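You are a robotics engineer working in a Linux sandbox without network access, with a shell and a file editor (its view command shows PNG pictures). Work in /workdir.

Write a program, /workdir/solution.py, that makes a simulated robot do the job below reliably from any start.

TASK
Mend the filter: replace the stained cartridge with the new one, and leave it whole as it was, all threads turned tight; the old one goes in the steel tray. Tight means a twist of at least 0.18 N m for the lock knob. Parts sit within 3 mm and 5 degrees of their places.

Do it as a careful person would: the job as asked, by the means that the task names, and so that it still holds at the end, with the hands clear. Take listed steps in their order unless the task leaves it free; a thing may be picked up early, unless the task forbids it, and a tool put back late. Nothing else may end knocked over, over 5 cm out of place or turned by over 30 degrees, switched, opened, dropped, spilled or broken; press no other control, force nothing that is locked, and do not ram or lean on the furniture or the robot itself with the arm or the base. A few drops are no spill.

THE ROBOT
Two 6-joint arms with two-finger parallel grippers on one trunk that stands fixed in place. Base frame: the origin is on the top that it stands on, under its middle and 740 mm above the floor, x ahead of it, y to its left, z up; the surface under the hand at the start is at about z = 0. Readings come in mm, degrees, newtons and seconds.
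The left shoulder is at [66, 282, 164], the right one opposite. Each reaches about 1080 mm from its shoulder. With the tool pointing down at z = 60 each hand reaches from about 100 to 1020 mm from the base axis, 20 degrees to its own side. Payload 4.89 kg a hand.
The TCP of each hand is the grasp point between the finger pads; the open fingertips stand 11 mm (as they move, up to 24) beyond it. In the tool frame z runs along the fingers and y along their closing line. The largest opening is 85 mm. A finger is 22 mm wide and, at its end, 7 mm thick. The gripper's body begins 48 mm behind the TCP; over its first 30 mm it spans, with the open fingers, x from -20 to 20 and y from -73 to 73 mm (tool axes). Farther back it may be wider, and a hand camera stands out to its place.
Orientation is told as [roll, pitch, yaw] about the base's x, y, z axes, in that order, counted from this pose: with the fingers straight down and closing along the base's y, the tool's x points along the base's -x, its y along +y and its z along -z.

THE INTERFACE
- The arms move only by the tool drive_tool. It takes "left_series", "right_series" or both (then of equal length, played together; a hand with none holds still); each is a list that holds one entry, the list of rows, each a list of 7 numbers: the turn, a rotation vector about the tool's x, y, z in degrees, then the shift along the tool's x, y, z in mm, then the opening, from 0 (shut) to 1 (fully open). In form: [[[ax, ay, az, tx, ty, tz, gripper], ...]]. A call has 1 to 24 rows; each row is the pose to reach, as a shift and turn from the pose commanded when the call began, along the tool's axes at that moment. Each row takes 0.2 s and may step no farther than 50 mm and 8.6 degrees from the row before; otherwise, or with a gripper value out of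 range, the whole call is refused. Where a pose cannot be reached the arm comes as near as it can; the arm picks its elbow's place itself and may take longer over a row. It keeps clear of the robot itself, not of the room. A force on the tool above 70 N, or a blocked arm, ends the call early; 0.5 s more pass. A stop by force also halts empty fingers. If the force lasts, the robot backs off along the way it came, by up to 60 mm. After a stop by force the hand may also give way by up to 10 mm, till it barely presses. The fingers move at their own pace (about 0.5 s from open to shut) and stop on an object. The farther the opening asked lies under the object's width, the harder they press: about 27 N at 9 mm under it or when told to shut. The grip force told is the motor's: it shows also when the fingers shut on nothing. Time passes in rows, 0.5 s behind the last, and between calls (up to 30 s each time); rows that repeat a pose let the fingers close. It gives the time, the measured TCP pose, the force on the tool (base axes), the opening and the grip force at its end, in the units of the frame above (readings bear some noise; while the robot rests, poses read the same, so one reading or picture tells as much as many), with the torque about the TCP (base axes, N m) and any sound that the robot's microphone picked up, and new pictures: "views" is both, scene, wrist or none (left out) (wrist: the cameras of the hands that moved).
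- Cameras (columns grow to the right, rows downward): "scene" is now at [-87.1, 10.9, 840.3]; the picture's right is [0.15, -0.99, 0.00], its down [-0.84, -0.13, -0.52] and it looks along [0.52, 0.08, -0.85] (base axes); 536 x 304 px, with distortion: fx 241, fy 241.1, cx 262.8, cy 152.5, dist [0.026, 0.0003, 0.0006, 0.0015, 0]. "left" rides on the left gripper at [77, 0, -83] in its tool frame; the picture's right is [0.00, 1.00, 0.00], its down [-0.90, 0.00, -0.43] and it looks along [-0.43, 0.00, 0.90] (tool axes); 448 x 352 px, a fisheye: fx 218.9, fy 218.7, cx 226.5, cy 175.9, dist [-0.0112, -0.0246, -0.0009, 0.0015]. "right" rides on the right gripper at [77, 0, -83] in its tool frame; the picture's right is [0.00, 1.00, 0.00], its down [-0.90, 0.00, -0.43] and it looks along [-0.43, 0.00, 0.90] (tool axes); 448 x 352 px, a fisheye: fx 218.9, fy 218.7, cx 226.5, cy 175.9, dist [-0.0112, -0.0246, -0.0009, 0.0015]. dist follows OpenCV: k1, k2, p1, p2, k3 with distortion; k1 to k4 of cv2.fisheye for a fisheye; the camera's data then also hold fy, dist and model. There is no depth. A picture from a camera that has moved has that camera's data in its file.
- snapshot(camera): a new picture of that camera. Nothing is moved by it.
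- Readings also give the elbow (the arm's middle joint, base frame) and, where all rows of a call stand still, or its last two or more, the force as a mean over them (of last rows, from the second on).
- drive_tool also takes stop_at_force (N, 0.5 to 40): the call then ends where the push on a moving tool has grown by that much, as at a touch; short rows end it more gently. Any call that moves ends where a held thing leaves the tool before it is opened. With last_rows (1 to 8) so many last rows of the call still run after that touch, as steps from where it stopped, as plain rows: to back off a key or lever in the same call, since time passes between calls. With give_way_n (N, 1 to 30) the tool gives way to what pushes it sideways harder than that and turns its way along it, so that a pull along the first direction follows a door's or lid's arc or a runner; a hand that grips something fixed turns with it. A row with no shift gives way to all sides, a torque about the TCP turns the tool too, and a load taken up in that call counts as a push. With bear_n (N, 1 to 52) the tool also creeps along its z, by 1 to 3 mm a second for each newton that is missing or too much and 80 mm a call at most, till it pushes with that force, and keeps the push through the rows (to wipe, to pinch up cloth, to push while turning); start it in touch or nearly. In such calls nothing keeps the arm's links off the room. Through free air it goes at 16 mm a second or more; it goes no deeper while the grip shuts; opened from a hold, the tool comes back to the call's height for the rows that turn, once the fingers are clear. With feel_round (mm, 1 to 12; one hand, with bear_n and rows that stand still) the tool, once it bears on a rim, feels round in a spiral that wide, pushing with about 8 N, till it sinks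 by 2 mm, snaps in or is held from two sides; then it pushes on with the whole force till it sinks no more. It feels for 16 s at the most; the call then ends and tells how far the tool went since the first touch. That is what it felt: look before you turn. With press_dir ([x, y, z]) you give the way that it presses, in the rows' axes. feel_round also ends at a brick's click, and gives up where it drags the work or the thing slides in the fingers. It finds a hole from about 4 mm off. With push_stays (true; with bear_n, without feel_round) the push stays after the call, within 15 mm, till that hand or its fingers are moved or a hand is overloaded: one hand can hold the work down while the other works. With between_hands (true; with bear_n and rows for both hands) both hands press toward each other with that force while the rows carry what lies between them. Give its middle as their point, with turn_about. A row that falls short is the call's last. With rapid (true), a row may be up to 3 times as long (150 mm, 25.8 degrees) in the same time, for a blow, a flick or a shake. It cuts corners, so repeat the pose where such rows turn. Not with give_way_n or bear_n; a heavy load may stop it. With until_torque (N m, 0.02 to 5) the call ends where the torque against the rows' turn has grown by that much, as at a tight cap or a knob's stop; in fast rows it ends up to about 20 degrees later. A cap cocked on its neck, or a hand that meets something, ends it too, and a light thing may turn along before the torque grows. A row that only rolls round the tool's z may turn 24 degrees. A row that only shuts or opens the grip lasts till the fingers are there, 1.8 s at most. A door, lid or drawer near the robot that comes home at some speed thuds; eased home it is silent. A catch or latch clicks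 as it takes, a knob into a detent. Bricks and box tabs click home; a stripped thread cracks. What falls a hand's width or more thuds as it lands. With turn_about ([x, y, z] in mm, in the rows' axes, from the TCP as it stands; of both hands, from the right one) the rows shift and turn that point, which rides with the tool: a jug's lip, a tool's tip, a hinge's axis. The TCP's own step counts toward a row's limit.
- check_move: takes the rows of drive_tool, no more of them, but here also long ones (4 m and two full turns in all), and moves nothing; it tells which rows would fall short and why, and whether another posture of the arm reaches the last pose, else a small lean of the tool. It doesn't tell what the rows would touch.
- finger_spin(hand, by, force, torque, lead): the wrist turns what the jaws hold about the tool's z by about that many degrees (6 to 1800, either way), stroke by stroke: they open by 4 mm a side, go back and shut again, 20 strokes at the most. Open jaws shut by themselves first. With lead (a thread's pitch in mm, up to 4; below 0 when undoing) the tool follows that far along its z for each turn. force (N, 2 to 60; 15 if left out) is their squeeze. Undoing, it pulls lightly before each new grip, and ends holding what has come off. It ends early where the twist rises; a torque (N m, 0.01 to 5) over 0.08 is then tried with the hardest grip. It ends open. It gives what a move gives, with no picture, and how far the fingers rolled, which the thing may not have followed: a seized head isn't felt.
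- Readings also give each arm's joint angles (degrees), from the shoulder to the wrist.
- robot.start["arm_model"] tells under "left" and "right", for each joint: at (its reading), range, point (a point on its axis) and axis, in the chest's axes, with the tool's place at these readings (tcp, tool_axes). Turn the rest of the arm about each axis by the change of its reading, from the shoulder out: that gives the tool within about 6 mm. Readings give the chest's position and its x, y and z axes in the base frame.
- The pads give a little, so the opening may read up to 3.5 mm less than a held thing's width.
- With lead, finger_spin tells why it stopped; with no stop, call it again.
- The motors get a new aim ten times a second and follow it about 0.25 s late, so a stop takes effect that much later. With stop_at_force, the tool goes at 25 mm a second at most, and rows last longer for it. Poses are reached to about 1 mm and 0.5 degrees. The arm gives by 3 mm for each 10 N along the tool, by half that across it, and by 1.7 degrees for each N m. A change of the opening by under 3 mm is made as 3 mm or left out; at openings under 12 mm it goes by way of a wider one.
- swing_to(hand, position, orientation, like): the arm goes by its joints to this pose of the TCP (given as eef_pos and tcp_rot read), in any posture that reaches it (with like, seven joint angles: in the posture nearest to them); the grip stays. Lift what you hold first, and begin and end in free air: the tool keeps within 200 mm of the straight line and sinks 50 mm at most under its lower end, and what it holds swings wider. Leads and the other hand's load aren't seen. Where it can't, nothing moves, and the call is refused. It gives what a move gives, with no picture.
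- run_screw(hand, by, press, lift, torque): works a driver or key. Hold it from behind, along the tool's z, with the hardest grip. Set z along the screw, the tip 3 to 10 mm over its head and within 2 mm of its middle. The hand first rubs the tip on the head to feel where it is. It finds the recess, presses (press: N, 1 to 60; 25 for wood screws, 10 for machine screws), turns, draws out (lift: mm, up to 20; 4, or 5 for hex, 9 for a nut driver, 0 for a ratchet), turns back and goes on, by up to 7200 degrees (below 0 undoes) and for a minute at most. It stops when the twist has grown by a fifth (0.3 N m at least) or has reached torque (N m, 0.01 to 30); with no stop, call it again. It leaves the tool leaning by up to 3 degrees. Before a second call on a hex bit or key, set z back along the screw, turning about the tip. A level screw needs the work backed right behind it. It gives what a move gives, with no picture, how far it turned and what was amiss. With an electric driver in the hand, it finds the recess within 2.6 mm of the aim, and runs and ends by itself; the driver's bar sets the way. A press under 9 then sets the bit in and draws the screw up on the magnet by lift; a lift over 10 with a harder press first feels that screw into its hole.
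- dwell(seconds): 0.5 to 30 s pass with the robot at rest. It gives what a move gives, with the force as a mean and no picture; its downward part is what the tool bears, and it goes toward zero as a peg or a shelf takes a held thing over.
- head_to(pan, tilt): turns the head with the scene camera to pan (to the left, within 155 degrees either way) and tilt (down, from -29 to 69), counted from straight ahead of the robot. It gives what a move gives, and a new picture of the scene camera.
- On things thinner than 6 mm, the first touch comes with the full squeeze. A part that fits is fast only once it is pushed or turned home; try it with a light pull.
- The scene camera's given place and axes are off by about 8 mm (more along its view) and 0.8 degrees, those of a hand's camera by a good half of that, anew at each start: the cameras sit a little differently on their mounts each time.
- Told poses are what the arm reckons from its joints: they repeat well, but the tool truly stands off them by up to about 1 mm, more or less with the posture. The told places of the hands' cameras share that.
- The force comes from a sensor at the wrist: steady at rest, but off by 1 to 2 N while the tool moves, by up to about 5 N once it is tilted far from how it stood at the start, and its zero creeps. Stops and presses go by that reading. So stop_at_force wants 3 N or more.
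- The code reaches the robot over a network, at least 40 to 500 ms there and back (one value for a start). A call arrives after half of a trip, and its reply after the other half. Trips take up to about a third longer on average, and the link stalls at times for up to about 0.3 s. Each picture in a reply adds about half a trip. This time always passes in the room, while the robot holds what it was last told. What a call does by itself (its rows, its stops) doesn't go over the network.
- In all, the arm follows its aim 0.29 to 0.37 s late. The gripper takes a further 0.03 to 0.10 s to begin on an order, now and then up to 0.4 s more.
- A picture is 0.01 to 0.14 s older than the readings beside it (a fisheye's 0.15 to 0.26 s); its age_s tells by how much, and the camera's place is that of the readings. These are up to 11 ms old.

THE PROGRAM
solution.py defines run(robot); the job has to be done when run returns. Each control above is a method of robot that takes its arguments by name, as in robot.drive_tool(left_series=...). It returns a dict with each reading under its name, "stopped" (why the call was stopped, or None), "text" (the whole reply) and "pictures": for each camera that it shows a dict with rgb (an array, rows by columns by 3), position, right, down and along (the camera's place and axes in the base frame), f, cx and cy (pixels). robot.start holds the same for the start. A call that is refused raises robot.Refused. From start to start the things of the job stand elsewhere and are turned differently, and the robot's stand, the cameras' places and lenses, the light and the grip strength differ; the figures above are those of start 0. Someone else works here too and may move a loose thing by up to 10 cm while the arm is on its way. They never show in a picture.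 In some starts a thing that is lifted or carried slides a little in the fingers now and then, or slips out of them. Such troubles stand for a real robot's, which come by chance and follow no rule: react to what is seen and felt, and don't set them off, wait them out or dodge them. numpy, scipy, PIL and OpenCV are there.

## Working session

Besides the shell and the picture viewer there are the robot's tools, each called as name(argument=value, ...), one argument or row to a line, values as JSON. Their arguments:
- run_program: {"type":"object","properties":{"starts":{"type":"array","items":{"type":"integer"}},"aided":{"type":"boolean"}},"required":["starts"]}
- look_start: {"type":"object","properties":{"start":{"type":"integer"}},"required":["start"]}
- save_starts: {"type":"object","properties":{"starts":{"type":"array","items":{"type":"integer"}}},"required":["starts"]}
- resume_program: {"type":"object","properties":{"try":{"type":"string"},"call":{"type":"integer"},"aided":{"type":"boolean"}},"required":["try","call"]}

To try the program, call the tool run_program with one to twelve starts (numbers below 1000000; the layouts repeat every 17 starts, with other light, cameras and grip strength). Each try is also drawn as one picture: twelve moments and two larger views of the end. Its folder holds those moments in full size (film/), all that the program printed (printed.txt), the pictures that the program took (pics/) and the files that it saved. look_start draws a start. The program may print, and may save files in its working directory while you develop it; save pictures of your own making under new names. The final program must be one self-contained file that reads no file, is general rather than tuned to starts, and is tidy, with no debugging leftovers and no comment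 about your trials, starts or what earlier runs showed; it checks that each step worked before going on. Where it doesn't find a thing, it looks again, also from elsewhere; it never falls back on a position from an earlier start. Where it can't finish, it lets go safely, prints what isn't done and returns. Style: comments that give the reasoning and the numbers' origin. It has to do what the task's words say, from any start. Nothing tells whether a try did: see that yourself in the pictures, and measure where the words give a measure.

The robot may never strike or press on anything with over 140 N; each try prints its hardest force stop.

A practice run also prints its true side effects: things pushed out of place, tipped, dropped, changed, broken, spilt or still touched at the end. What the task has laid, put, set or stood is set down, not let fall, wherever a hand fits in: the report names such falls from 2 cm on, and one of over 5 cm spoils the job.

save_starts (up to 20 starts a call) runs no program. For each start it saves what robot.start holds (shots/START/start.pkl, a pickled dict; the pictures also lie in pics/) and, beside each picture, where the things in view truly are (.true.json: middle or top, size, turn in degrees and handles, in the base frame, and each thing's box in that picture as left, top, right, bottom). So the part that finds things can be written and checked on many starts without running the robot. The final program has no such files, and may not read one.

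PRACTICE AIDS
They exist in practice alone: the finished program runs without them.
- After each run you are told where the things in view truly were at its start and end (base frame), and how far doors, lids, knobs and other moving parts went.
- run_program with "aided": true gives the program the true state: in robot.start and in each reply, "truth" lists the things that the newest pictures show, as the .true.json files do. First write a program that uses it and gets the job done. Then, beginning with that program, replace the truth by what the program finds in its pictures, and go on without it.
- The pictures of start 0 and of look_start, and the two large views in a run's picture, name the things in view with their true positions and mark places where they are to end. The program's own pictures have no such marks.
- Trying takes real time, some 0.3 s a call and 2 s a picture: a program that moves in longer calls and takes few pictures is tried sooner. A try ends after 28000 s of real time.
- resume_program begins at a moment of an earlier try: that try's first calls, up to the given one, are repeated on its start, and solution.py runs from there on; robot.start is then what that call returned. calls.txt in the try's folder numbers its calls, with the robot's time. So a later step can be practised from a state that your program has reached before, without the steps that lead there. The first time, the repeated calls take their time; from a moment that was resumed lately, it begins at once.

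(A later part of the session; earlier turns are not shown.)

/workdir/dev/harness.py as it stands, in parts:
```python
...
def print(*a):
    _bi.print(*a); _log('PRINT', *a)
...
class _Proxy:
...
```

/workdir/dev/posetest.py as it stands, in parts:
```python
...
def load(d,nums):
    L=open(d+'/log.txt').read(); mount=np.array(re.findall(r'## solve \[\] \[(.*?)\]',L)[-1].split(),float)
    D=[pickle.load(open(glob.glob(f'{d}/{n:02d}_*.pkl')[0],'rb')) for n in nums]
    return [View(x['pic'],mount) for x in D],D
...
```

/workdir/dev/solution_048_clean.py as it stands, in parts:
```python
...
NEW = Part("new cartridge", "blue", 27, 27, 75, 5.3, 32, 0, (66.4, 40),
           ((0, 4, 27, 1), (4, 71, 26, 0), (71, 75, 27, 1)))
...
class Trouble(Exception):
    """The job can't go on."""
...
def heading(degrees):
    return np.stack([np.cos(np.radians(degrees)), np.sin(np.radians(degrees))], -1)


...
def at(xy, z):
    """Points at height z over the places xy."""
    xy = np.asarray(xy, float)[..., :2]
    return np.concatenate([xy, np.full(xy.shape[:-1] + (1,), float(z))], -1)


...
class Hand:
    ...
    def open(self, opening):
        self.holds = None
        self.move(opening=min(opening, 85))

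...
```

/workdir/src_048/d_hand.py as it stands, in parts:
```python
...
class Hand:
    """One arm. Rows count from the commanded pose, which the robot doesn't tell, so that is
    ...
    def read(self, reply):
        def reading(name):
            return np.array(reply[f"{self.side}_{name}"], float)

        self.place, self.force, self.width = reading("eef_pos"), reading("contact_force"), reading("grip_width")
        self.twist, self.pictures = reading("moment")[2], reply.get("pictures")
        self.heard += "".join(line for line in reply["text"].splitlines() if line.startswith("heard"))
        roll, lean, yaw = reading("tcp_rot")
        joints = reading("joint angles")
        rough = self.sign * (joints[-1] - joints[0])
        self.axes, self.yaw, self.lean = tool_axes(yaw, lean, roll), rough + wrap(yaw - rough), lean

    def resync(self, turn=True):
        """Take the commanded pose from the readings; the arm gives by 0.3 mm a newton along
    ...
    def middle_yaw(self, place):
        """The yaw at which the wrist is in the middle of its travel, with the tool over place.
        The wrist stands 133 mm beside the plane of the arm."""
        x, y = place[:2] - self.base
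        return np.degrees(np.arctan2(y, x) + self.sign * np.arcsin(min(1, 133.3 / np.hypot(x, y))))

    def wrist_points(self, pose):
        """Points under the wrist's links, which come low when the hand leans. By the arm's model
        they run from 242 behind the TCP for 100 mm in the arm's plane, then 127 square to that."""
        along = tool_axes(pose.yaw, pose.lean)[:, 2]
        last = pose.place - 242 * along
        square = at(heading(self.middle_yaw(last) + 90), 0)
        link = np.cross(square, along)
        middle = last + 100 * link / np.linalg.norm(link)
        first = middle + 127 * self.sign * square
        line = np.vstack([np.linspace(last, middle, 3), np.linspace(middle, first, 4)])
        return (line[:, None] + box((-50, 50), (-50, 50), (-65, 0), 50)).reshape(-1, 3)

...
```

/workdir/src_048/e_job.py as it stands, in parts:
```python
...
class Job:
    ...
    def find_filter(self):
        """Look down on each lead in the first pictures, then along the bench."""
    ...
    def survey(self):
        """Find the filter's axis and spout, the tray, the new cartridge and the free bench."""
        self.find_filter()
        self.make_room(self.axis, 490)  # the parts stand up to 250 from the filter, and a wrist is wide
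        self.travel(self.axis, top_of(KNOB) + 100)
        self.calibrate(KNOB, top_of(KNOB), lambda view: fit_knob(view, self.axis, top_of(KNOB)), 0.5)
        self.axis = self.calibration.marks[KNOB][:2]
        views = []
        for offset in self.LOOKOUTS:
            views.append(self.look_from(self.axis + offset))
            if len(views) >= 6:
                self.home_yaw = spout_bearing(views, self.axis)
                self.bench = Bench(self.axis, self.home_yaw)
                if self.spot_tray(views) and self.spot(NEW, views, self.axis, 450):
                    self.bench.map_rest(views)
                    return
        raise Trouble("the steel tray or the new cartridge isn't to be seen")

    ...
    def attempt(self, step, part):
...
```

```bash
cd /workdir && cat > dev/postures.py <<'E'
import pickle,glob,numpy as np,sys
lo=int(sys.argv[1]) if len(sys.argv)>1 else 0
for n in sorted((int(p.split('/')[1]) for p in glob.glob('shots/*/start.pkl')),key=lambda n:(n%17,n)):
    if n<lo: continue
    s=pickle.load(open(f'shots/{n}/start.pkl','rb'))
    f=lambda k: np.round(s[k]).astype(int).tolist()
    print(n,n%17,'L',f('left_eef_pos'),f('left_joint angles'),'elb z',f('left_elbow')[2],'R',f('right_eef_pos'),f('right_joint angles'))
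E
python dev/postures.py
```

```text
0 0 L [473, 303, 427] [-2, -10, 0, 87, 77, 90, -2] elb z 582 R [459, -122, 413] [21, -1, 0, 81, 80, 90, 21]
1 1 L [463, 317, 437] [-4, -12, 0, 87, 76, 90, -4] elb z 580 R [472, -52, 399] [28, 6, 0, 76, 82, 90, 28]
2 2 L [611, 352, 351] [-7, 6, 0, 83, 89, 90, -7] elb z 586 R [554, -89, 363] [21, 12, 0, 74, 86, 90, 21]
3 3 L [379, 507, 405] [-39, -25, 0, 100, 76, 90, -39] elb z 550 R [386, 42, 376] [41, 8, 0, 77, 85, 90, 41]
4 4 L [480, 396, 377] [-15, -12, 0, 97, 84, 90, -15] elb z 579 R [380, -80, 429] [30, -5, 0, 82, 78, 90, 30]
5 5 L [429, 503, 385] [-33, -18, 0, 100, 81, 90, -34] elb z 568 R [473, 39, 392] [36, 16, 0, 65, 81, 90, 36]
6 6 L [524, 404, 430] [-15, -5, 0, 83, 78, 90, -15] elb z 587 R [470, -64, 419] [27, 6, 0, 73, 79, 90, 27]
7 7 L [208, 1137, 352] [-89, 34, 0, 45, 79, 90, -89] elb z 518 R [387, 38, 366] [41, 8, 0, 79, 87, 90, 41]
1027 7 L [209, 1142, 325] [-89, 34, 0, 49, 83, 90, -89] elb z 517 R [388, 17, 424] [39, 6, 0, 72, 78, 90, 39]
1044 7 L [209, 1141, 325] [-89, 34, 0, 49, 83, 90, -89] elb z 518 R [388, 1, 383] [38, 4, 0, 81, 85, 90, 37]
1061 7 L [209, 1141, 325] [-89, 34, 0, 49, 83, 90, -89] elb z 518 R [384, 61, 412] [43, 11, 0, 69, 80, 90, 43]
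1078 7 L [414, 434, 420] [-24, -21, 0, 96, 75, 90, -24] elb z 561 R [388, 16, 351] [39, 5, 0, 84, 89, 90, 39]
1095 7 L [210, 1140, 324] [-89, 33, 0, 50, 83, 90, -89] elb z 519 R [388, 7, 370] [38, 4, 0, 82, 86, 90, 38]
1112 7 L [208, 1135, 357] [-89, 33, 0, 45, 78, 90, -89] elb z 519 R [468, 79, 347] [39, 19, 0, 68, 87, 90, 39]
1129 7 L [208, 1134, 360] [-89, 33, 0, 44, 78, 90, -89] elb z 519 R [560, 29, 348] [30, 23, 0, 62, 85, 90, 30]
1146 7 L [208, 1137, 325] [-89, 33, 0, 50, 83, 90, -89] elb z 521 R [388, 6, 384] [38, 4, 0, 80, 84, 90, 38]
1163 7 L [207, 1133, 325] [-89, 32, 0, 52, 84, 90, -89] elb z 524 R [389, -1, 376] [37, 3, 0, 82, 86, 90, 37]
1180 7 L [208, 1136, 325] [-89, 33, 0, 50, 83, 90, -89] elb z 521 R [385, 56, 368] [42, 9, 0, 77, 86, 90, 42]
8 8 L [496, 393, 378] [-14, -10, 0, 94, 85, 90, -14] elb z 582 R [555, -82, 349] [21, 13, 0, 76, 88, 90, 21]
9 9 L [488, 277, 374] [1, -8, 0, 94, 85, 90, 1] elb z 585 R [534, -171, 383] [13, 4, 0, 81, 85, 90, 13]
10 10 L [473, 302, 445] [-2, -10, 0, 84, 75, 90, -2] elb z 583 R [471, -59, 422] [27, 6, 0, 72, 79, 90, 27]
11 11 L [431, 359, 361] [-12, -19, 0, 104, 85, 90, -12] elb z 566 R [381, -77, 422] [30, -5, 0, 83, 79, 90, 30]
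12 12 L [481, 290, 413] [0, -9, 0, 88, 80, 90, 0] elb z 584 R [471, -61, 409] [27, 6, 0, 75, 80, 90, 27]
13 13 L [208, 1133, 325] [-89, 32, 0, 52, 84, 90, -89] elb z 524 R [386, 51, 364] [42, 9, 0, 78, 87, 90, 42]
132 13 L [145, 662, 399] [141, -77, 0, 91, 14, 90, 141] elb z 261 R [385, 47, 356] [42, 8, 0, 80, 88, 90, 42]
1033 13 L [150, 793, 395] [124, -79, 0, 72, -6, 90, 124] elb z 248 R [474, 6, 427] [33, 13, 0, 63, 77, 90, 33]
1050 13 L [200, 740, 394] [136, -79, 0, 78, -1, 90, 136] elb z 244 R [388, 11, 381] [38, 5, 0, 80, 85, 90, 38]
1067 13 L [207, 1135, 325] [-89, 32, 0, 51, 84, 90, -89] elb z 523 R [388, 24, 427] [40, 7, 0, 71, 78, 90, 40]
1084 13 L [208, 1135, 325] [-89, 32, 0, 51, 84, 90, -89] elb z 523 R [470, 66, 409] [38, 19, 0, 58, 77, 90, 38]
1101 13 L [208, 1137, 354] [-89, 34, 0, 45, 78, 90, -89] elb z 518 R [388, 9, 367] [38, 4, 0, 83, 87, 90, 38]
1118 13 L [377, 459, 358] [-32, -28, 0, 109, 81, 90, -32] elb z 540 R [385, 48, 417] [42, 9, 0, 69, 79, 90, 42]
1135 13 L [199, 735, 400] [137, -78, 0, 78, 0, 90, 137] elb z 251 R [386, 34, 419] [40, 8, 0, 71, 79, 90, 40]
1152 13 L [209, 1138, 325] [-89, 33, 0, 50, 83, 90, -89] elb z 520 R [470, 61, 391] [37, 18, 0, 63, 81, 90, 37]
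1169 13 L [208, 1136, 325] [-89, 33, 0, 51, 83, 90, -89] elb z 522 R [385, 54, 389] [42, 9, 0, 74, 83, 90, 42]
1186 13 L [210, 1140, 325] [-89, 33, 0, 50, 83, 90, -89] elb z 519 R [387, 28, 349] [40, 6, 0, 83, 89, 90, 40]
14 14 L [603, 290, 361] [0, 7, 0, 80, 87, 90, 0] elb z 586 R [462, -108, 398] [23, 0, 0, 82, 82, 90, 22]
15 15 L [533, 406, 380] [-15, -5, 0, 90, 85, 90, -15] elb z 587 R [536, -166, 378] [14, 4, 0, 81, 85, 90, 14]
16 16 L [454, 330, 427] [-7, -14, 0, 90, 76, 90, -6] elb z 577 R [458, -124, 409] [21, -1, 0, 82, 81, 90, 21]
```

```bash
cd /workdir && cat > /tmp/sw.py <<'E'
import pickle,numpy as np
from scipy.spatial.transform import Rotation as R
from scipy.optimize import least_squares
np.set_printoptions(precision=0,suppress=True,linewidth=160)
for n in (132,1033,1050,1135):
    s=pickle.load(open(f'/workdir/shots/{n}/start.pkl','rb')); m=s['arm_model']['left']
    if n==132: print(m['range'])
    P,A,q0=np.array(m['point'],float),np.array(m['axis'],float),np.array(m['at'],float)
    def fk(q):
        pts=np.vstack([P,m['tcp']]); ax=A.copy(); T=np.array(m['tool_axes'],float)
        for i in range(7):
            r=R.from_rotvec(ax[i]*(q[i]-q0[i]),degrees=True); pts[i+1:]=pts[i]+r.apply(pts[i+1:]-pts[i]); ax[i+1:]=r.apply(ax[i+1:]) if i<6 else ax[i+1:]; T=r.apply(T)
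        return pts+[0,0,164],T
    p0,T0=fk(q0); base=P[0,:2]; u=p0[-1,:2]-base; u/=np.linalg.norm(u)
    for z in (440,500,560):
        tgt=np.r_[base+280*u,z]; j1=-np.degrees(np.arctan2(u[1],u[0])+np.arcsin(133.3/280))
        full=lambda x:np.array([x[0],x[1],0,x[2],x[3],90,x[0]])
        x=least_squares(lambda x:np.r_[fk(full(x))[0][-1]-tgt,100*(fk(full(x))[1]-T0).ravel()],[j1,-30,90,60]).x
        path=np.array([fk(q0+(full(x)-q0)*t)[0] for t in np.linspace(0,1,21)])
        line=np.linspace(p0[-1],tgt,100); dev=max(np.linalg.norm(line-p,axis=1).min() for p in path[:,-1])
        print(n,z,full(x),'dev',round(dev),'tool z',path[:,-1,2].min().round(),'elbow',path[[0,2,5,10,15,20],3].round().tolist())
E
python /tmp/sw.py
```

```text
[[-170.0, 170.0], [-95.0, 112.0], [0.0, 0.0], [2.0, 164.0], [-66.0, 273.0], [-170.0, 170.0], [-175.0, 175.0]]
132 440 [-99. -31.   0.  98.  67.  90. -99.] dev 397 tool z 399.0 elbow [[377.0, 686.0, 261.0], [237.0, 784.0, 294.0], [-8.0, 800.0, 342.0], [-262.0, 535.0, 416.0], [-156.0, 235.0, 479.0], [101.0, 208.0, 530.0]]
132 500 [-99. -27.   0.  86.  60.  90. -99.] dev 403 tool z 399.0 elbow [[377.0, 686.0, 261.0], [236.0, 783.0, 297.0], [-8.0, 797.0, 348.0], [-255.0, 532.0, 427.0], [-144.0, 244.0, 493.0], [98.0, 232.0, 543.0]]
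132 560 [-99. -22.   0.  74.  51.  90. -99.] dev 405 tool z 399.0 elbow [[377.0, 686.0, 261.0], [236.0, 782.0, 300.0], [-7.0, 793.0, 356.0], [-245.0, 528.0, 440.0], [-129.0, 257.0, 508.0], [93.0, 263.0, 557.0]]
1033 440 [-105.  -31.    0.   98.   67.   90. -105.] dev 424 tool z 395.0 elbow [[287.0, 769.0, 248.0], [132.0, 822.0, 282.0], [-101.0, 776.0, 333.0], [-283.0, 470.0, 410.0], [-128.0, 202.0, 477.0], [123.0, 214.0, 530.0]]
1033 500 [-105.  -27.    0.   86.   60.   90. -105.] dev 423 tool z 395.0 elbow [[287.0, 769.0, 248.0], [131.0, 821.0, 285.0], [-100.0, 773.0, 339.0], [-275.0, 469.0, 421.0], [-118.0, 214.0, 490.0], [117.0, 236.0, 543.0]]
1033 560 [-105.  -22.    0.   74.   51.   90. -105.] dev 425 tool z 395.0 elbow [[287.0, 769.0, 248.0], [131.0, 820.0, 288.0], [-98.0, 770.0, 347.0], [-264.0, 467.0, 435.0], [-104.0, 229.0, 506.0], [109.0, 267.0, 557.0]]
1050 440 [-95. -30.   0.  98.  67.  90. -95.] dev 420 tool z 394.0 elbow [[357.0, 713.0, 244.0], [215.0, 799.0, 280.0], [-25.0, 802.0, 331.0], [-267.0, 536.0, 409.0], [-165.0, 241.0, 477.0], [85.0, 206.0, 531.0]]
1050 500 [-95. -27.   0.  86.  59.  90. -95.] dev 419 tool z 394.0 elbow [[357.0, 713.0, 244.0], [214.0, 798.0, 282.0], [-24.0, 799.0, 337.0], [-260.0, 534.0, 420.0], [-153.0, 250.0, 490.0], [83.0, 230.0, 543.0]]
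1050 560 [-95. -22.   0.  74.  51.  90. -95.] dev 421 tool z 394.0 elbow [[357.0, 713.0, 244.0], [214.0, 797.0, 285.0], [-23.0, 796.0, 345.0], [-250.0, 530.0, 434.0], [-137.0, 263.0, 506.0], [80.0, 261.0, 558.0]]
1135 440 [-95. -30.   0.  98.  67.  90. -95.] dev 419 tool z 400.0 elbow [[358.0, 711.0, 250.0], [216.0, 796.0, 285.0], [-22.0, 800.0, 335.0], [-265.0, 537.0, 412.0], [-165.0, 242.0, 478.0], [85.0, 206.0, 530.0]]
1135 500 [-95. -27.   0.  86.  59.  90. -95.] dev 418 tool z 400.0 elbow [[358.0, 711.0, 250.0], [216.0, 796.0, 287.0], [-22.0, 798.0, 341.0], [-257.0, 534.0, 423.0], [-153.0, 252.0, 491.0], [83.0, 230.0, 543.0]]
1135 560 [-95. -22.   0.  74.  51.  90. -95.] dev 420 tool z 400.0 elbow [[358.0, 711.0, 250.0], [216.0, 795.0, 291.0], [-21.0, 794.0, 349.0], [-247.0, 530.0, 436.0], [-137.0, 264.0, 507.0], [80.0, 261.0, 558.0]]
```

save_starts(
  starts=[1025,1042,1059,1076,1093,1110,1127,1144,1161,1178,1023,1040,1057,1074,1091,1108,1125,1142,1159,1176],
)

```text
shots/1025: start.pkl, pics/000_scene.true.json, pics/000_right.true.json, pics/000_left.true.json
shots/1042: start.pkl, pics/000_scene.true.json, pics/000_right.true.json, pics/000_left.true.json
shots/1059: start.pkl, pics/000_scene.true.json, pics/000_right.true.json, pics/000_left.true.json
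shots/1076: start.pkl, pics/000_scene.true.json, pics/000_right.true.json, pics/000_left.true.json
shots/1093: start.pkl, pics/000_scene.true.json, pics/000_right.true.json, pics/000_left.true.json
shots/1110: start.pkl, pics/000_scene.true.json, pics/000_right.true.json, pics/000_left.true.json
shots/1127: start.pkl, pics/000_scene.true.json, pics/000_right.true.json, pics/000_left.true.json
shots/1144: start.pkl, pics/000_scene.true.json, pics/000_right.true.json, pics/000_left.true.json
shots/1161: start.pkl, pics/000_scene.true.json, pics/000_right.true.json, pics/000_left.true.json
shots/1178: start.pkl, pics/000_scene.true.json, pics/000_right.true.json, pics/000_left.true.json
shots/1023: start.pkl, pics/000_scene.true.json, pics/000_right.true.json, pics/000_left.true.json
shots/1040: start.pkl, pics/000_scene.true.json, pics/000_right.true.json, pics/000_left.true.json
shots/1057: start.pkl, pics/000_scene.true.json, pics/000_right.true.json, pics/000_left.true.json
shots/1074: start.pkl, pics/000_scene.true.json, pics/000_right.true.json, pics/000_left.true.json
shots/1091: start.pkl, pics/000_scene.true.json, pics/000_right.true.json, pics/000_left.true.json
shots/1108: start.pkl, pics/000_scene.true.json, pics/000_right.true.json, pics/000_left.true.json
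shots/1125: start.pkl, pics/000_scene.true.json, pics/000_right.true.json, pics/000_left.true.json
shots/1142: start.pkl, pics/000_scene.true.json, pics/000_right.true.json, pics/000_left.true.json
shots/1159: start.pkl, pics/000_scene.true.json, pics/000_right.true.json, pics/000_left.true.json
shots/1176: start.pkl, pics/000_scene.true.json, pics/000_right.true.json, pics/000_left.true.json
```

```bash
cd /workdir && python dev/postures.py 1000 | grep -E "^[0-9]+ (5|3) " | cut -c1-75; python - <<'E'
src=open('/tmp/sw.py').read().split("    for z in (440")[0]
exec(src+'''    q=q0; p=p0[-1]
    for r,b in ((170,-110),(400,0)):
        tgt=np.r_[base+r*np.array([np.cos(np.radians(b)),np.sin(np.radians(b))]),500]; j1=-(b+np.degrees(np.arcsin(133.3/r)))
        full=lambda x:np.array([x[0],x[1],0,x[2],x[3],90,x[0]])
        x=least_squares(lambda x:np.r_[fk(full(x))[0][-1]-tgt,100*(fk(full(x))[1]-T0).ravel()],[j1,-30,90,60]).x
        path=np.array([fk(q+(full(x)-q)*t)[0] for t in np.linspace(0,1,21)])
        line=np.linspace(p,tgt,100); dev=max(np.linalg.norm(line-pp,axis=1).min() for pp in path[:,-1])
        print(n,tgt,full(x),'dev',round(dev),'tool z',path[:,-1,2].min().round(),'elbow',path[[0,5,10,15,20],3].round().astype(int).tolist())
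        q,p=full(x),tgt
''')
E
python - <<'E'
p='/workdir/src/d_hand.py'; s=open(p).read()
old='''        joints = reading("joint angles")
        rough = self.sign * (joints[-1] - joints[0])
'''
new='''        self.joints = reading("joint angles")
        rough = self.sign * (self.joints[-1] - self.joints[0])
'''
assert old in s; s=s.replace(old,new)
old='''    def wrist_points(self, pose):
'''
new='''    def bent_back(self):
        """Whether the first joint faces away from the tool, the elbow low over the bench."""
        return abs(self.joints[0] + self.sign * self.middle_yaw(self.place)) > 20

    def unfold(self):
        """Straight moves can't bring an arm out of that posture. It swings upright, the tool passing
        high behind its base, and then out in front: each swing has to keep near its straight line."""
        for radius, bearing in ((170, -110), (400, 0)):
            place = at(self.base + radius * heading(self.sign * bearing), 500)
            first = -self.sign * self.middle_yaw(place)
            self.read(self.robot.swing_to(hand=self.side, position=place.tolist(), orientation=[0, 0, 0],
                                          like=[first, -30, 0, 85, 55, 90, first]))
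        self.aim = self.aim._replace(place=self.place)
        self.resync()
        if self.bent_back():
            raise Trouble(f"the {self.side} arm stays bent over backward")

    def wrist_points(self, pose):
'''
s=s.replace(old,new); open(p,'w').write(s)
p='/workdir/src/e_job.py'; s=open(p).read()
old='''        self.find_filter()
'''
new='''        for hand in filter(Hand.bent_back, self.hands):
            hand.unfold()
        self.find_filter()
'''
assert old in s; open(p,'w').write(s.replace(old,new))
E
cat > dev/x_survey.py <<'E'

# test only: the survey alone
def run(robot):
    j = Job(_Proxy(robot)); j.attempt(j.survey, None); print('surveyed', j.axis, j.tray, j.places[NEW], j.hand.joints)
E
dev/build.sh dev dev/x_survey.py
```

```text
1023 3 L [204, 794, 420] [-88, -14, 0, 92, 77, 90, -88] elb z 576 R [385, 5
1040 3 L [208, 917, 377] [-88, 1, 0, 84, 86, 90, -88] elb z 589 R [474, 8, 
1057 3 L [208, 917, 357] [-88, 1, 0, 87, 88, 90, -88] elb z 589 R [388, 24,
1074 3 L [355, 535, 414] [-46, -26, 0, 100, 74, 90, -46] elb z 545 R [388, 
1091 3 L [416, 459, 399] [-28, -21, 0, 99, 78, 90, -28] elb z 561 R [473, 3
1108 3 L [206, 782, 427] [-88, -16, 0, 91, 76, 90, -88] elb z 574 R [474, 1
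1125 3 L [207, 918, 370] [-88, 1, 0, 85, 86, 90, -88] elb z 589 R [388, 10,
1142 3 L [208, 913, 386] [-88, 1, 0, 83, 84, 90, -88] elb z 589 R [474, 31,
1159 3 L [207, 913, 388] [-88, 1, 0, 83, 84, 90, -88] elb z 589 R [384, 58,
1176 3 L [398, 511, 355] [-38, -23, 0, 107, 84, 90, -38] elb z 555 R [388, 
1025 5 L [432, 513, 455] [-34, -16, 0, 87, 72, 90, -35] elb z 574 R [387, 3
1042 5 L [492, 576, 444] [-37, -5, 0, 81, 75, 90, -37] elb z 587 R [474, 12
1059 5 L [413, 467, 409] [-30, -21, 0, 98, 77, 90, -30] elb z 561 R [386, 4
1076 5 L [421, 535, 393] [-38, -18, 0, 98, 80, 90, -38] elb z 568 R [385, 5
1093 5 L [454, 499, 353] [-31, -15, 0, 102, 87, 90, -31] elb z 574 R [388, 
1110 5 L [436, 463, 376] [-27, -18, 0, 101, 83, 90, -27] elb z 567 R [388, 
1127 5 L [439, 640, 445] [-48, -8, 0, 83, 75, 90, -48] elb z 585 R [383, 68
1144 5 L [443, 471, 386] [-28, -17, 0, 98, 81, 90, -28] elb z 570 R [388, 8
1161 5 L [498, 621, 427] [-41, -3, 0, 81, 78, 90, -41] elb z 589 R [387, 21
1178 5 L [431, 452, 359] [-26, -20, 0, 104, 85, 90, -26] elb z 564 R [388, 
[[-170.0, 170.0], [-95.0, 112.0], [0.0, 0.0], [2.0, 164.0], [-66.0, 273.0], [-170.0, 170.0], [-175.0, 175.0]]
132 [  2. 260. 500.] [ 58. -42.   0.  90.  48.  90.  58.] dev 144 tool z 399.0 elbow [[377, 686, 261], [252, 765, 322], [113, 782, 380], [-11, 742, 432], [-97, 658, 479]]
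132 [460. 420. 500.] [-20. -11.   0.  77.  66.  90. -20.] dev 122 tool z 500.0 elbow [[-97, 658, 479], [-132, 564, 515], [-122, 476, 544], [-77, 413, 566], [-14, 386, 581]]
1033 [  2. 260. 500.] [ 58. -42.   0.  90.  48.  90.  58.] dev 157 tool z 395.0 elbow [[287, 769, 248], [173, 802, 313], [59, 790, 374], [-36, 738, 430], [-97, 658, 479]]
1033 [460. 420. 500.] [-20. -11.   0.  77.  66.  90. -20.] dev 122 tool z 500.0 elbow [[-97, 658, 479], [-132, 564, 515], [-122, 476, 544], [-77, 413, 566], [-14, 386, 581]]
1050 [  2. 260. 500.] [ 58. -42.   0.  90.  48.  90.  58.] dev 171 tool z 394.0 elbow [[357, 713, 244], [233, 780, 310], [99, 789, 372], [-19, 743, 429], [-98, 659, 479]]
1050 [460. 420. 500.] [-20. -11.   0.  77.  66.  90. -20.] dev 122 tool z 500.0 elbow [[-98, 659, 479], [-132, 564, 515], [-122, 476, 544], [-76, 413, 567], [-13, 387, 581]]
1135 [  2. 260. 500.] [ 58. -42.   0.  90.  48.  90.  58.] dev 170 tool z 400.0 elbow [[358, 711, 250], [234, 777, 314], [100, 787, 375], [-18, 742, 430], [-97, 659, 478]]
1135 [460. 420. 500.] [-20. -11.   0.  77.  66.  90. -20.] dev 122 tool z 500.0 elbow [[-97, 659, 478], [-132, 565, 514], [-122, 476, 544], [-77, 413, 566], [-14, 386, 581]]
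1616 solution.py
```

run_program(
  starts=[132,1033,1050],
  aided=true,
)

```text
start 132: the program ran to its end; ended at 43 s after 31 calls; force stops 0; side effects: none; picture: runs/052_start132/film.png
truly, at the start (base frame, mm): new cartridge middle [220.0, 316.0, 38.0], turned 166.0 degrees; filter housing middle [305.0, 470.0, 87.0], turned -90.0 degrees; lock knob middle [305.0, 470.0, 159.0], turned -90.0 degrees; stained cartridge middle [305.0, 470.0, 70.0], turned -90.0 degrees; filter scrap top [263.0, 671.0, 4.0], turned -55.0 degrees; enamel dish middle [365.0, 95.0, 25.0], turned -90.0 degrees; cucumber piece middle [256.0, 95.0, 21.0], turned -90.0 degrees; leaflet middle [564.0, -120.0, 133.0], turned -90.0 degrees; press frame middle [345.0, -120.0, 62.0], turned -90.0 degrees; cucumber piece middle [194.0, 95.0, 21.0], turned -90.0 degrees; bamboo board middle [225.0, 95.0, 5.0], turned -90.0 degrees; steel tray middle [263.0, 671.0, 14.0], turned -55.0 degrees; yoke bar middle [210.0, -120.0, 8.0], turned -90.0 degrees
truly, at the end (base frame, mm): new cartridge middle [220.0, 316.0, 38.0], turned 166.0 degrees; filter housing middle [305.0, 470.0, 87.0], turned -90.0 degrees; lock knob middle [305.0, 470.0, 159.0], turned -90.0 degrees; stained cartridge middle [305.0, 470.0, 70.0], turned -90.0 degrees; filter scrap top [263.0, 671.0, 4.0], turned -55.0 degrees; leaflet middle [564.0, -120.0, 133.0], turned -90.0 degrees; steel tray middle [263.0, 671.0, 14.0], turned -55.0 degrees; enamel dish middle [365.0, 95.0, 25.0], turned -90.0 degrees; press frame middle [345.0, -120.0, 62.0], turned -90.0 degrees; leaflet middle [528.0, 611.0, 133.0], turned -82.0 degrees; cucumber piece middle [256.0, 95.0, 21.0], turned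 -90.0 degrees; cucumber piece middle [194.0, 95.0, 21.0], turned -90.0 degrees; yoke bar middle [210.0, -120.0, 8.0], turned -90.0 degrees; bamboo board middle [225.0, 95.0, 5.0], turned -90.0 degrees
surveyed [304.68 470.08] [259.68 668.08] [223.22 317.82   0.  ] [-71.6 -24.3   0.  102.4  78.1  89.9 -71.6]

start 1033: the program ran to its end; ended at 47 s after 31 calls; force stops 0; side effects: none; picture: runs/052_start1033/film.png
truly, at the start (base frame, mm): new cartridge middle [220.0, 316.0, 38.0], turned 166.0 degrees; filter housing middle [305.0, 470.0, 87.0], turned -90.0 degrees; lock knob middle [305.0, 470.0, 159.0], turned -90.0 degrees; stained cartridge middle [305.0, 470.0, 70.0], turned -90.0 degrees; filter scrap top [263.0, 671.0, 4.0], turned -55.0 degrees; leaflet middle [564.0, -120.0, 133.0], turned -90.0 degrees; cup divider middle [150.0, 985.0, 47.0], turned -90.0 degrees; steel tray middle [263.0, 671.0, 14.0], turned -55.0 degrees; enamel dish middle [365.0, 95.0, 25.0], turned -90.0 degrees; press frame middle [345.0, -120.0, 62.0], turned -90.0 degrees
truly, at the end (base frame, mm): new cartridge middle [220.0, 316.0, 38.0], turned 166.0 degrees; filter housing middle [305.0, 470.0, 87.0], turned -90.0 degrees; lock knob middle [305.0, 470.0, 159.0], turned -90.0 degrees; stained cartridge middle [305.0, 470.0, 70.0], turned -90.0 degrees; filter scrap top [263.0, 671.0, 4.0], turned -55.0 degrees; leaflet middle [564.0, -120.0, 133.0], turned -90.0 degrees; steel tray middle [263.0, 671.0, 14.0], turned -55.0 degrees; leaflet middle [528.0, 611.0, 133.0], turned -82.0 degrees; enamel dish middle [365.0, 95.0, 25.0], turned -90.0 degrees; press frame middle [345.0, -120.0, 62.0], turned -90.0 degrees
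surveyed [304.93 469.96] [259.93 667.96] [221.08 315.99   0.  ] [-71.4 -24.3   0.  102.4  78.2  90.1 -71.4]

start 1050: the program ran to its end; ended at 45 s after 31 calls; force stops 0; side effects: none; picture: runs/052_start1050/film.png
truly, at the start (base frame, mm): new cartridge middle [220.0, 316.0, 38.0], turned 166.0 degrees; filter housing middle [305.0, 470.0, 87.0], turned -90.0 degrees; lock knob middle [305.0, 470.0, 159.0], turned -90.0 degrees; stained cartridge middle [305.0, 470.0, 70.0], turned -90.0 degrees; filter scrap top [263.0, 671.0, 4.0], turned -55.0 degrees; leaflet middle [564.0, -120.0, 133.0], turned -90.0 degrees; enamel dish middle [365.0, 95.0, 25.0], turned -90.0 degrees; press frame middle [345.0, -120.0, 62.0], turned -90.0 degrees; cucumber piece middle [256.0, 95.0, 21.0], turned -90.0 degrees; steel tray middle [263.0, 671.0, 14.0], turned -55.0 degrees; cucumber piece middle [194.0, 95.0, 21.0], turned -90.0 degrees; bamboo board middle [225.0, 95.0, 5.0], turned -90.0 degrees; yoke bar middle [210.0, -120.0, 8.0], turned -90.0 degrees; cup divider middle [150.0, 985.0, 47.0], turned -90.0 degrees; cup peg middle [270.0, 1000.0, 48.0], turned 90.0 degrees
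truly, at the end (base frame, mm): new cartridge middle [220.0, 316.0, 38.0], turned 166.0 degrees; filter housing middle [305.0, 470.0, 87.0], turned -90.0 degrees; lock knob middle [305.0, 470.0, 159.0], turned -90.0 degrees; stained cartridge middle [305.0, 470.0, 70.0], turned -90.0 degrees; filter scrap top [263.0, 671.0, 4.0], turned -55.0 degrees; leaflet middle [564.0, -120.0, 133.0], turned -90.0 degrees; steel tray middle [263.0, 671.0, 14.0], turned -55.0 degrees; press frame middle [345.0, -120.0, 62.0], turned -90.0 degrees; leaflet middle [528.0, 611.0, 133.0], turned -82.0 degrees; enamel dish middle [365.0, 95.0, 25.0], turned -90.0 degrees; cucumber piece middle [256.0, 95.0, 21.0], turned -90.0 degrees; yoke bar middle [210.0, -120.0, 8.0], turned -90.0 degrees; cucumber piece middle [194.0, 95.0, 21.0], turned -90.0 degrees; bamboo board middle [225.0, 95.0, 5.0], turned -90.0 degrees
surveyed [304.03 469.79] [259.03 670.79] [221.31 314.13   0.  ] [-71.4 -24.3   0.  102.5  78.1  90.3 -71.5]
```

```bash
cd /workdir && python - <<'E'
src=open('/tmp/sw.py').read().split("    for z in (440")[0].replace("(132,1033,1050,1135)","(132,)")
exec(src)
full=lambda x:np.array([x[0],x[1],0,x[2],x[3],90,x[0]])
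def ik(t,g): return full(least_squares(lambda x:np.r_[fk(full(x))[0][-1]-t,100*(fk(full(x))[1]-T0).ravel()],g).x)
def P_(r,b,z): return np.r_[base+r*np.array([np.cos(np.radians(b)),np.sin(np.radians(b))]),z]
def dev(qa,qb):
    path=np.array([fk(qa+(qb-qa)*t)[0][-1] for t in np.linspace(0,1,13)]); line=np.linspace(path[0],path[-1],80)
    return round(max(np.linalg.norm(line-pp,axis=1).min() for pp in path))
starts=[ik(P_(r,b,z),[-(b-np.degrees(np.arcsin(133.3/r))+180)+360,-80,80,0]) for r,b,z in ((256,70,400),(350,66,394),(384,76,395),(450,60,400),(480,75,420),(300,50,350),(400,90,350))]
print([q[[0,1]] for q in starts])
N=lambda r,b:ik(P_(r,b,500),[-(b+np.degrees(np.arcsin(133.3/r))),-30,90,60])
end=N(400,0)
for r,b in ((170,-110),(170,-120),(170,-130),(170,-140),(200,-130),(150,-120)):
    w=N(r,b); print(r,b,[dev(q,w) for q in starts],'second',dev(w,end),'via',dev(w,N(250,-70)),dev(N(250,-70),end))
E
```

```text
[[-170.0, 170.0], [-95.0, 112.0], [0.0, 0.0], [2.0, 164.0], [-66.0, 273.0], [-170.0, 170.0], [-175.0, 175.0]]
[array([142., -77.]), array([137., -79.]), array([124., -79.]), array([137., -76.]), array([121., -71.]), array([157., -85.]), array([110., -85.])]
170 -110 [145, 172, 158, 212, 184, 195, 132] second 122 via 12 64
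170 -120 [127, 151, 135, 187, 160, 175, 110] second 142 via 19 64
170 -130 [109, 130, 114, 164, 137, 155, 91] second 163 via 28 64
170 -140 [91, 109, 94, 140, 116, 136, 74] second 184 via 38 64
200 -130 [103, 121, 105, 153, 128, 149, 84] second 175 via 31 64
150 -120 [135, 162, 149, 201, 175, 184, 124] second 129 via 14 64
```

```bash
cd /workdir && sed -i 's/((170, -110), (400, 0))/((170, -130), (400, 0))/' src/d_hand.py && dev/build.sh && cp solution.py dev/solution_053_clean.py && awk 'length>120' solution.py | wc -l; grep -n -i -E "truth|pickle|open\(['\"]|harness|debug|TEST|trial|start [0-9]|earlier|practice" solution.py; python -c "import solution; print('imports')"; grep -n "def bent_back" -A18 solution.py
```

```text
1522 solution.py
0
imports
613:    def bent_back(self):
614-        """Whether the first joint faces away from the tool, the elbow low over the bench."""
615-        return abs(self.joints[0] + self.sign * self.middle_yaw(self.place)) > 20
616-
617-    def unfold(self):
618-        """Straight moves can't bring an arm out of that posture. It swings upright, the tool passing
619-        high behind its base, and then out in front: each swing has to keep near its straight line."""
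620-        for radius, bearing in ((170, -130), (400, 0)):
621-            place = at(self.base + radius * heading(self.sign * bearing), 500)
622-            first = -self.sign * self.middle_yaw(place)
623-            self.read(self.robot.swing_to(hand=self.side, position=place.tolist(), orientation=[0, 0, 0],
624-                                          like=[first, -30, 0, 85, 55, 90, first]))
625-        self.aim = self.aim._replace(place=self.place)
626-        self.resync()
627-        if self.bent_back():
628-            raise Trouble(f"the {self.side} arm stays bent over backward")
629-
630-    def wrist_points(self, pose):
631-        """Points under the wrist's links, which come low when the hand leans. By the arm's model
```

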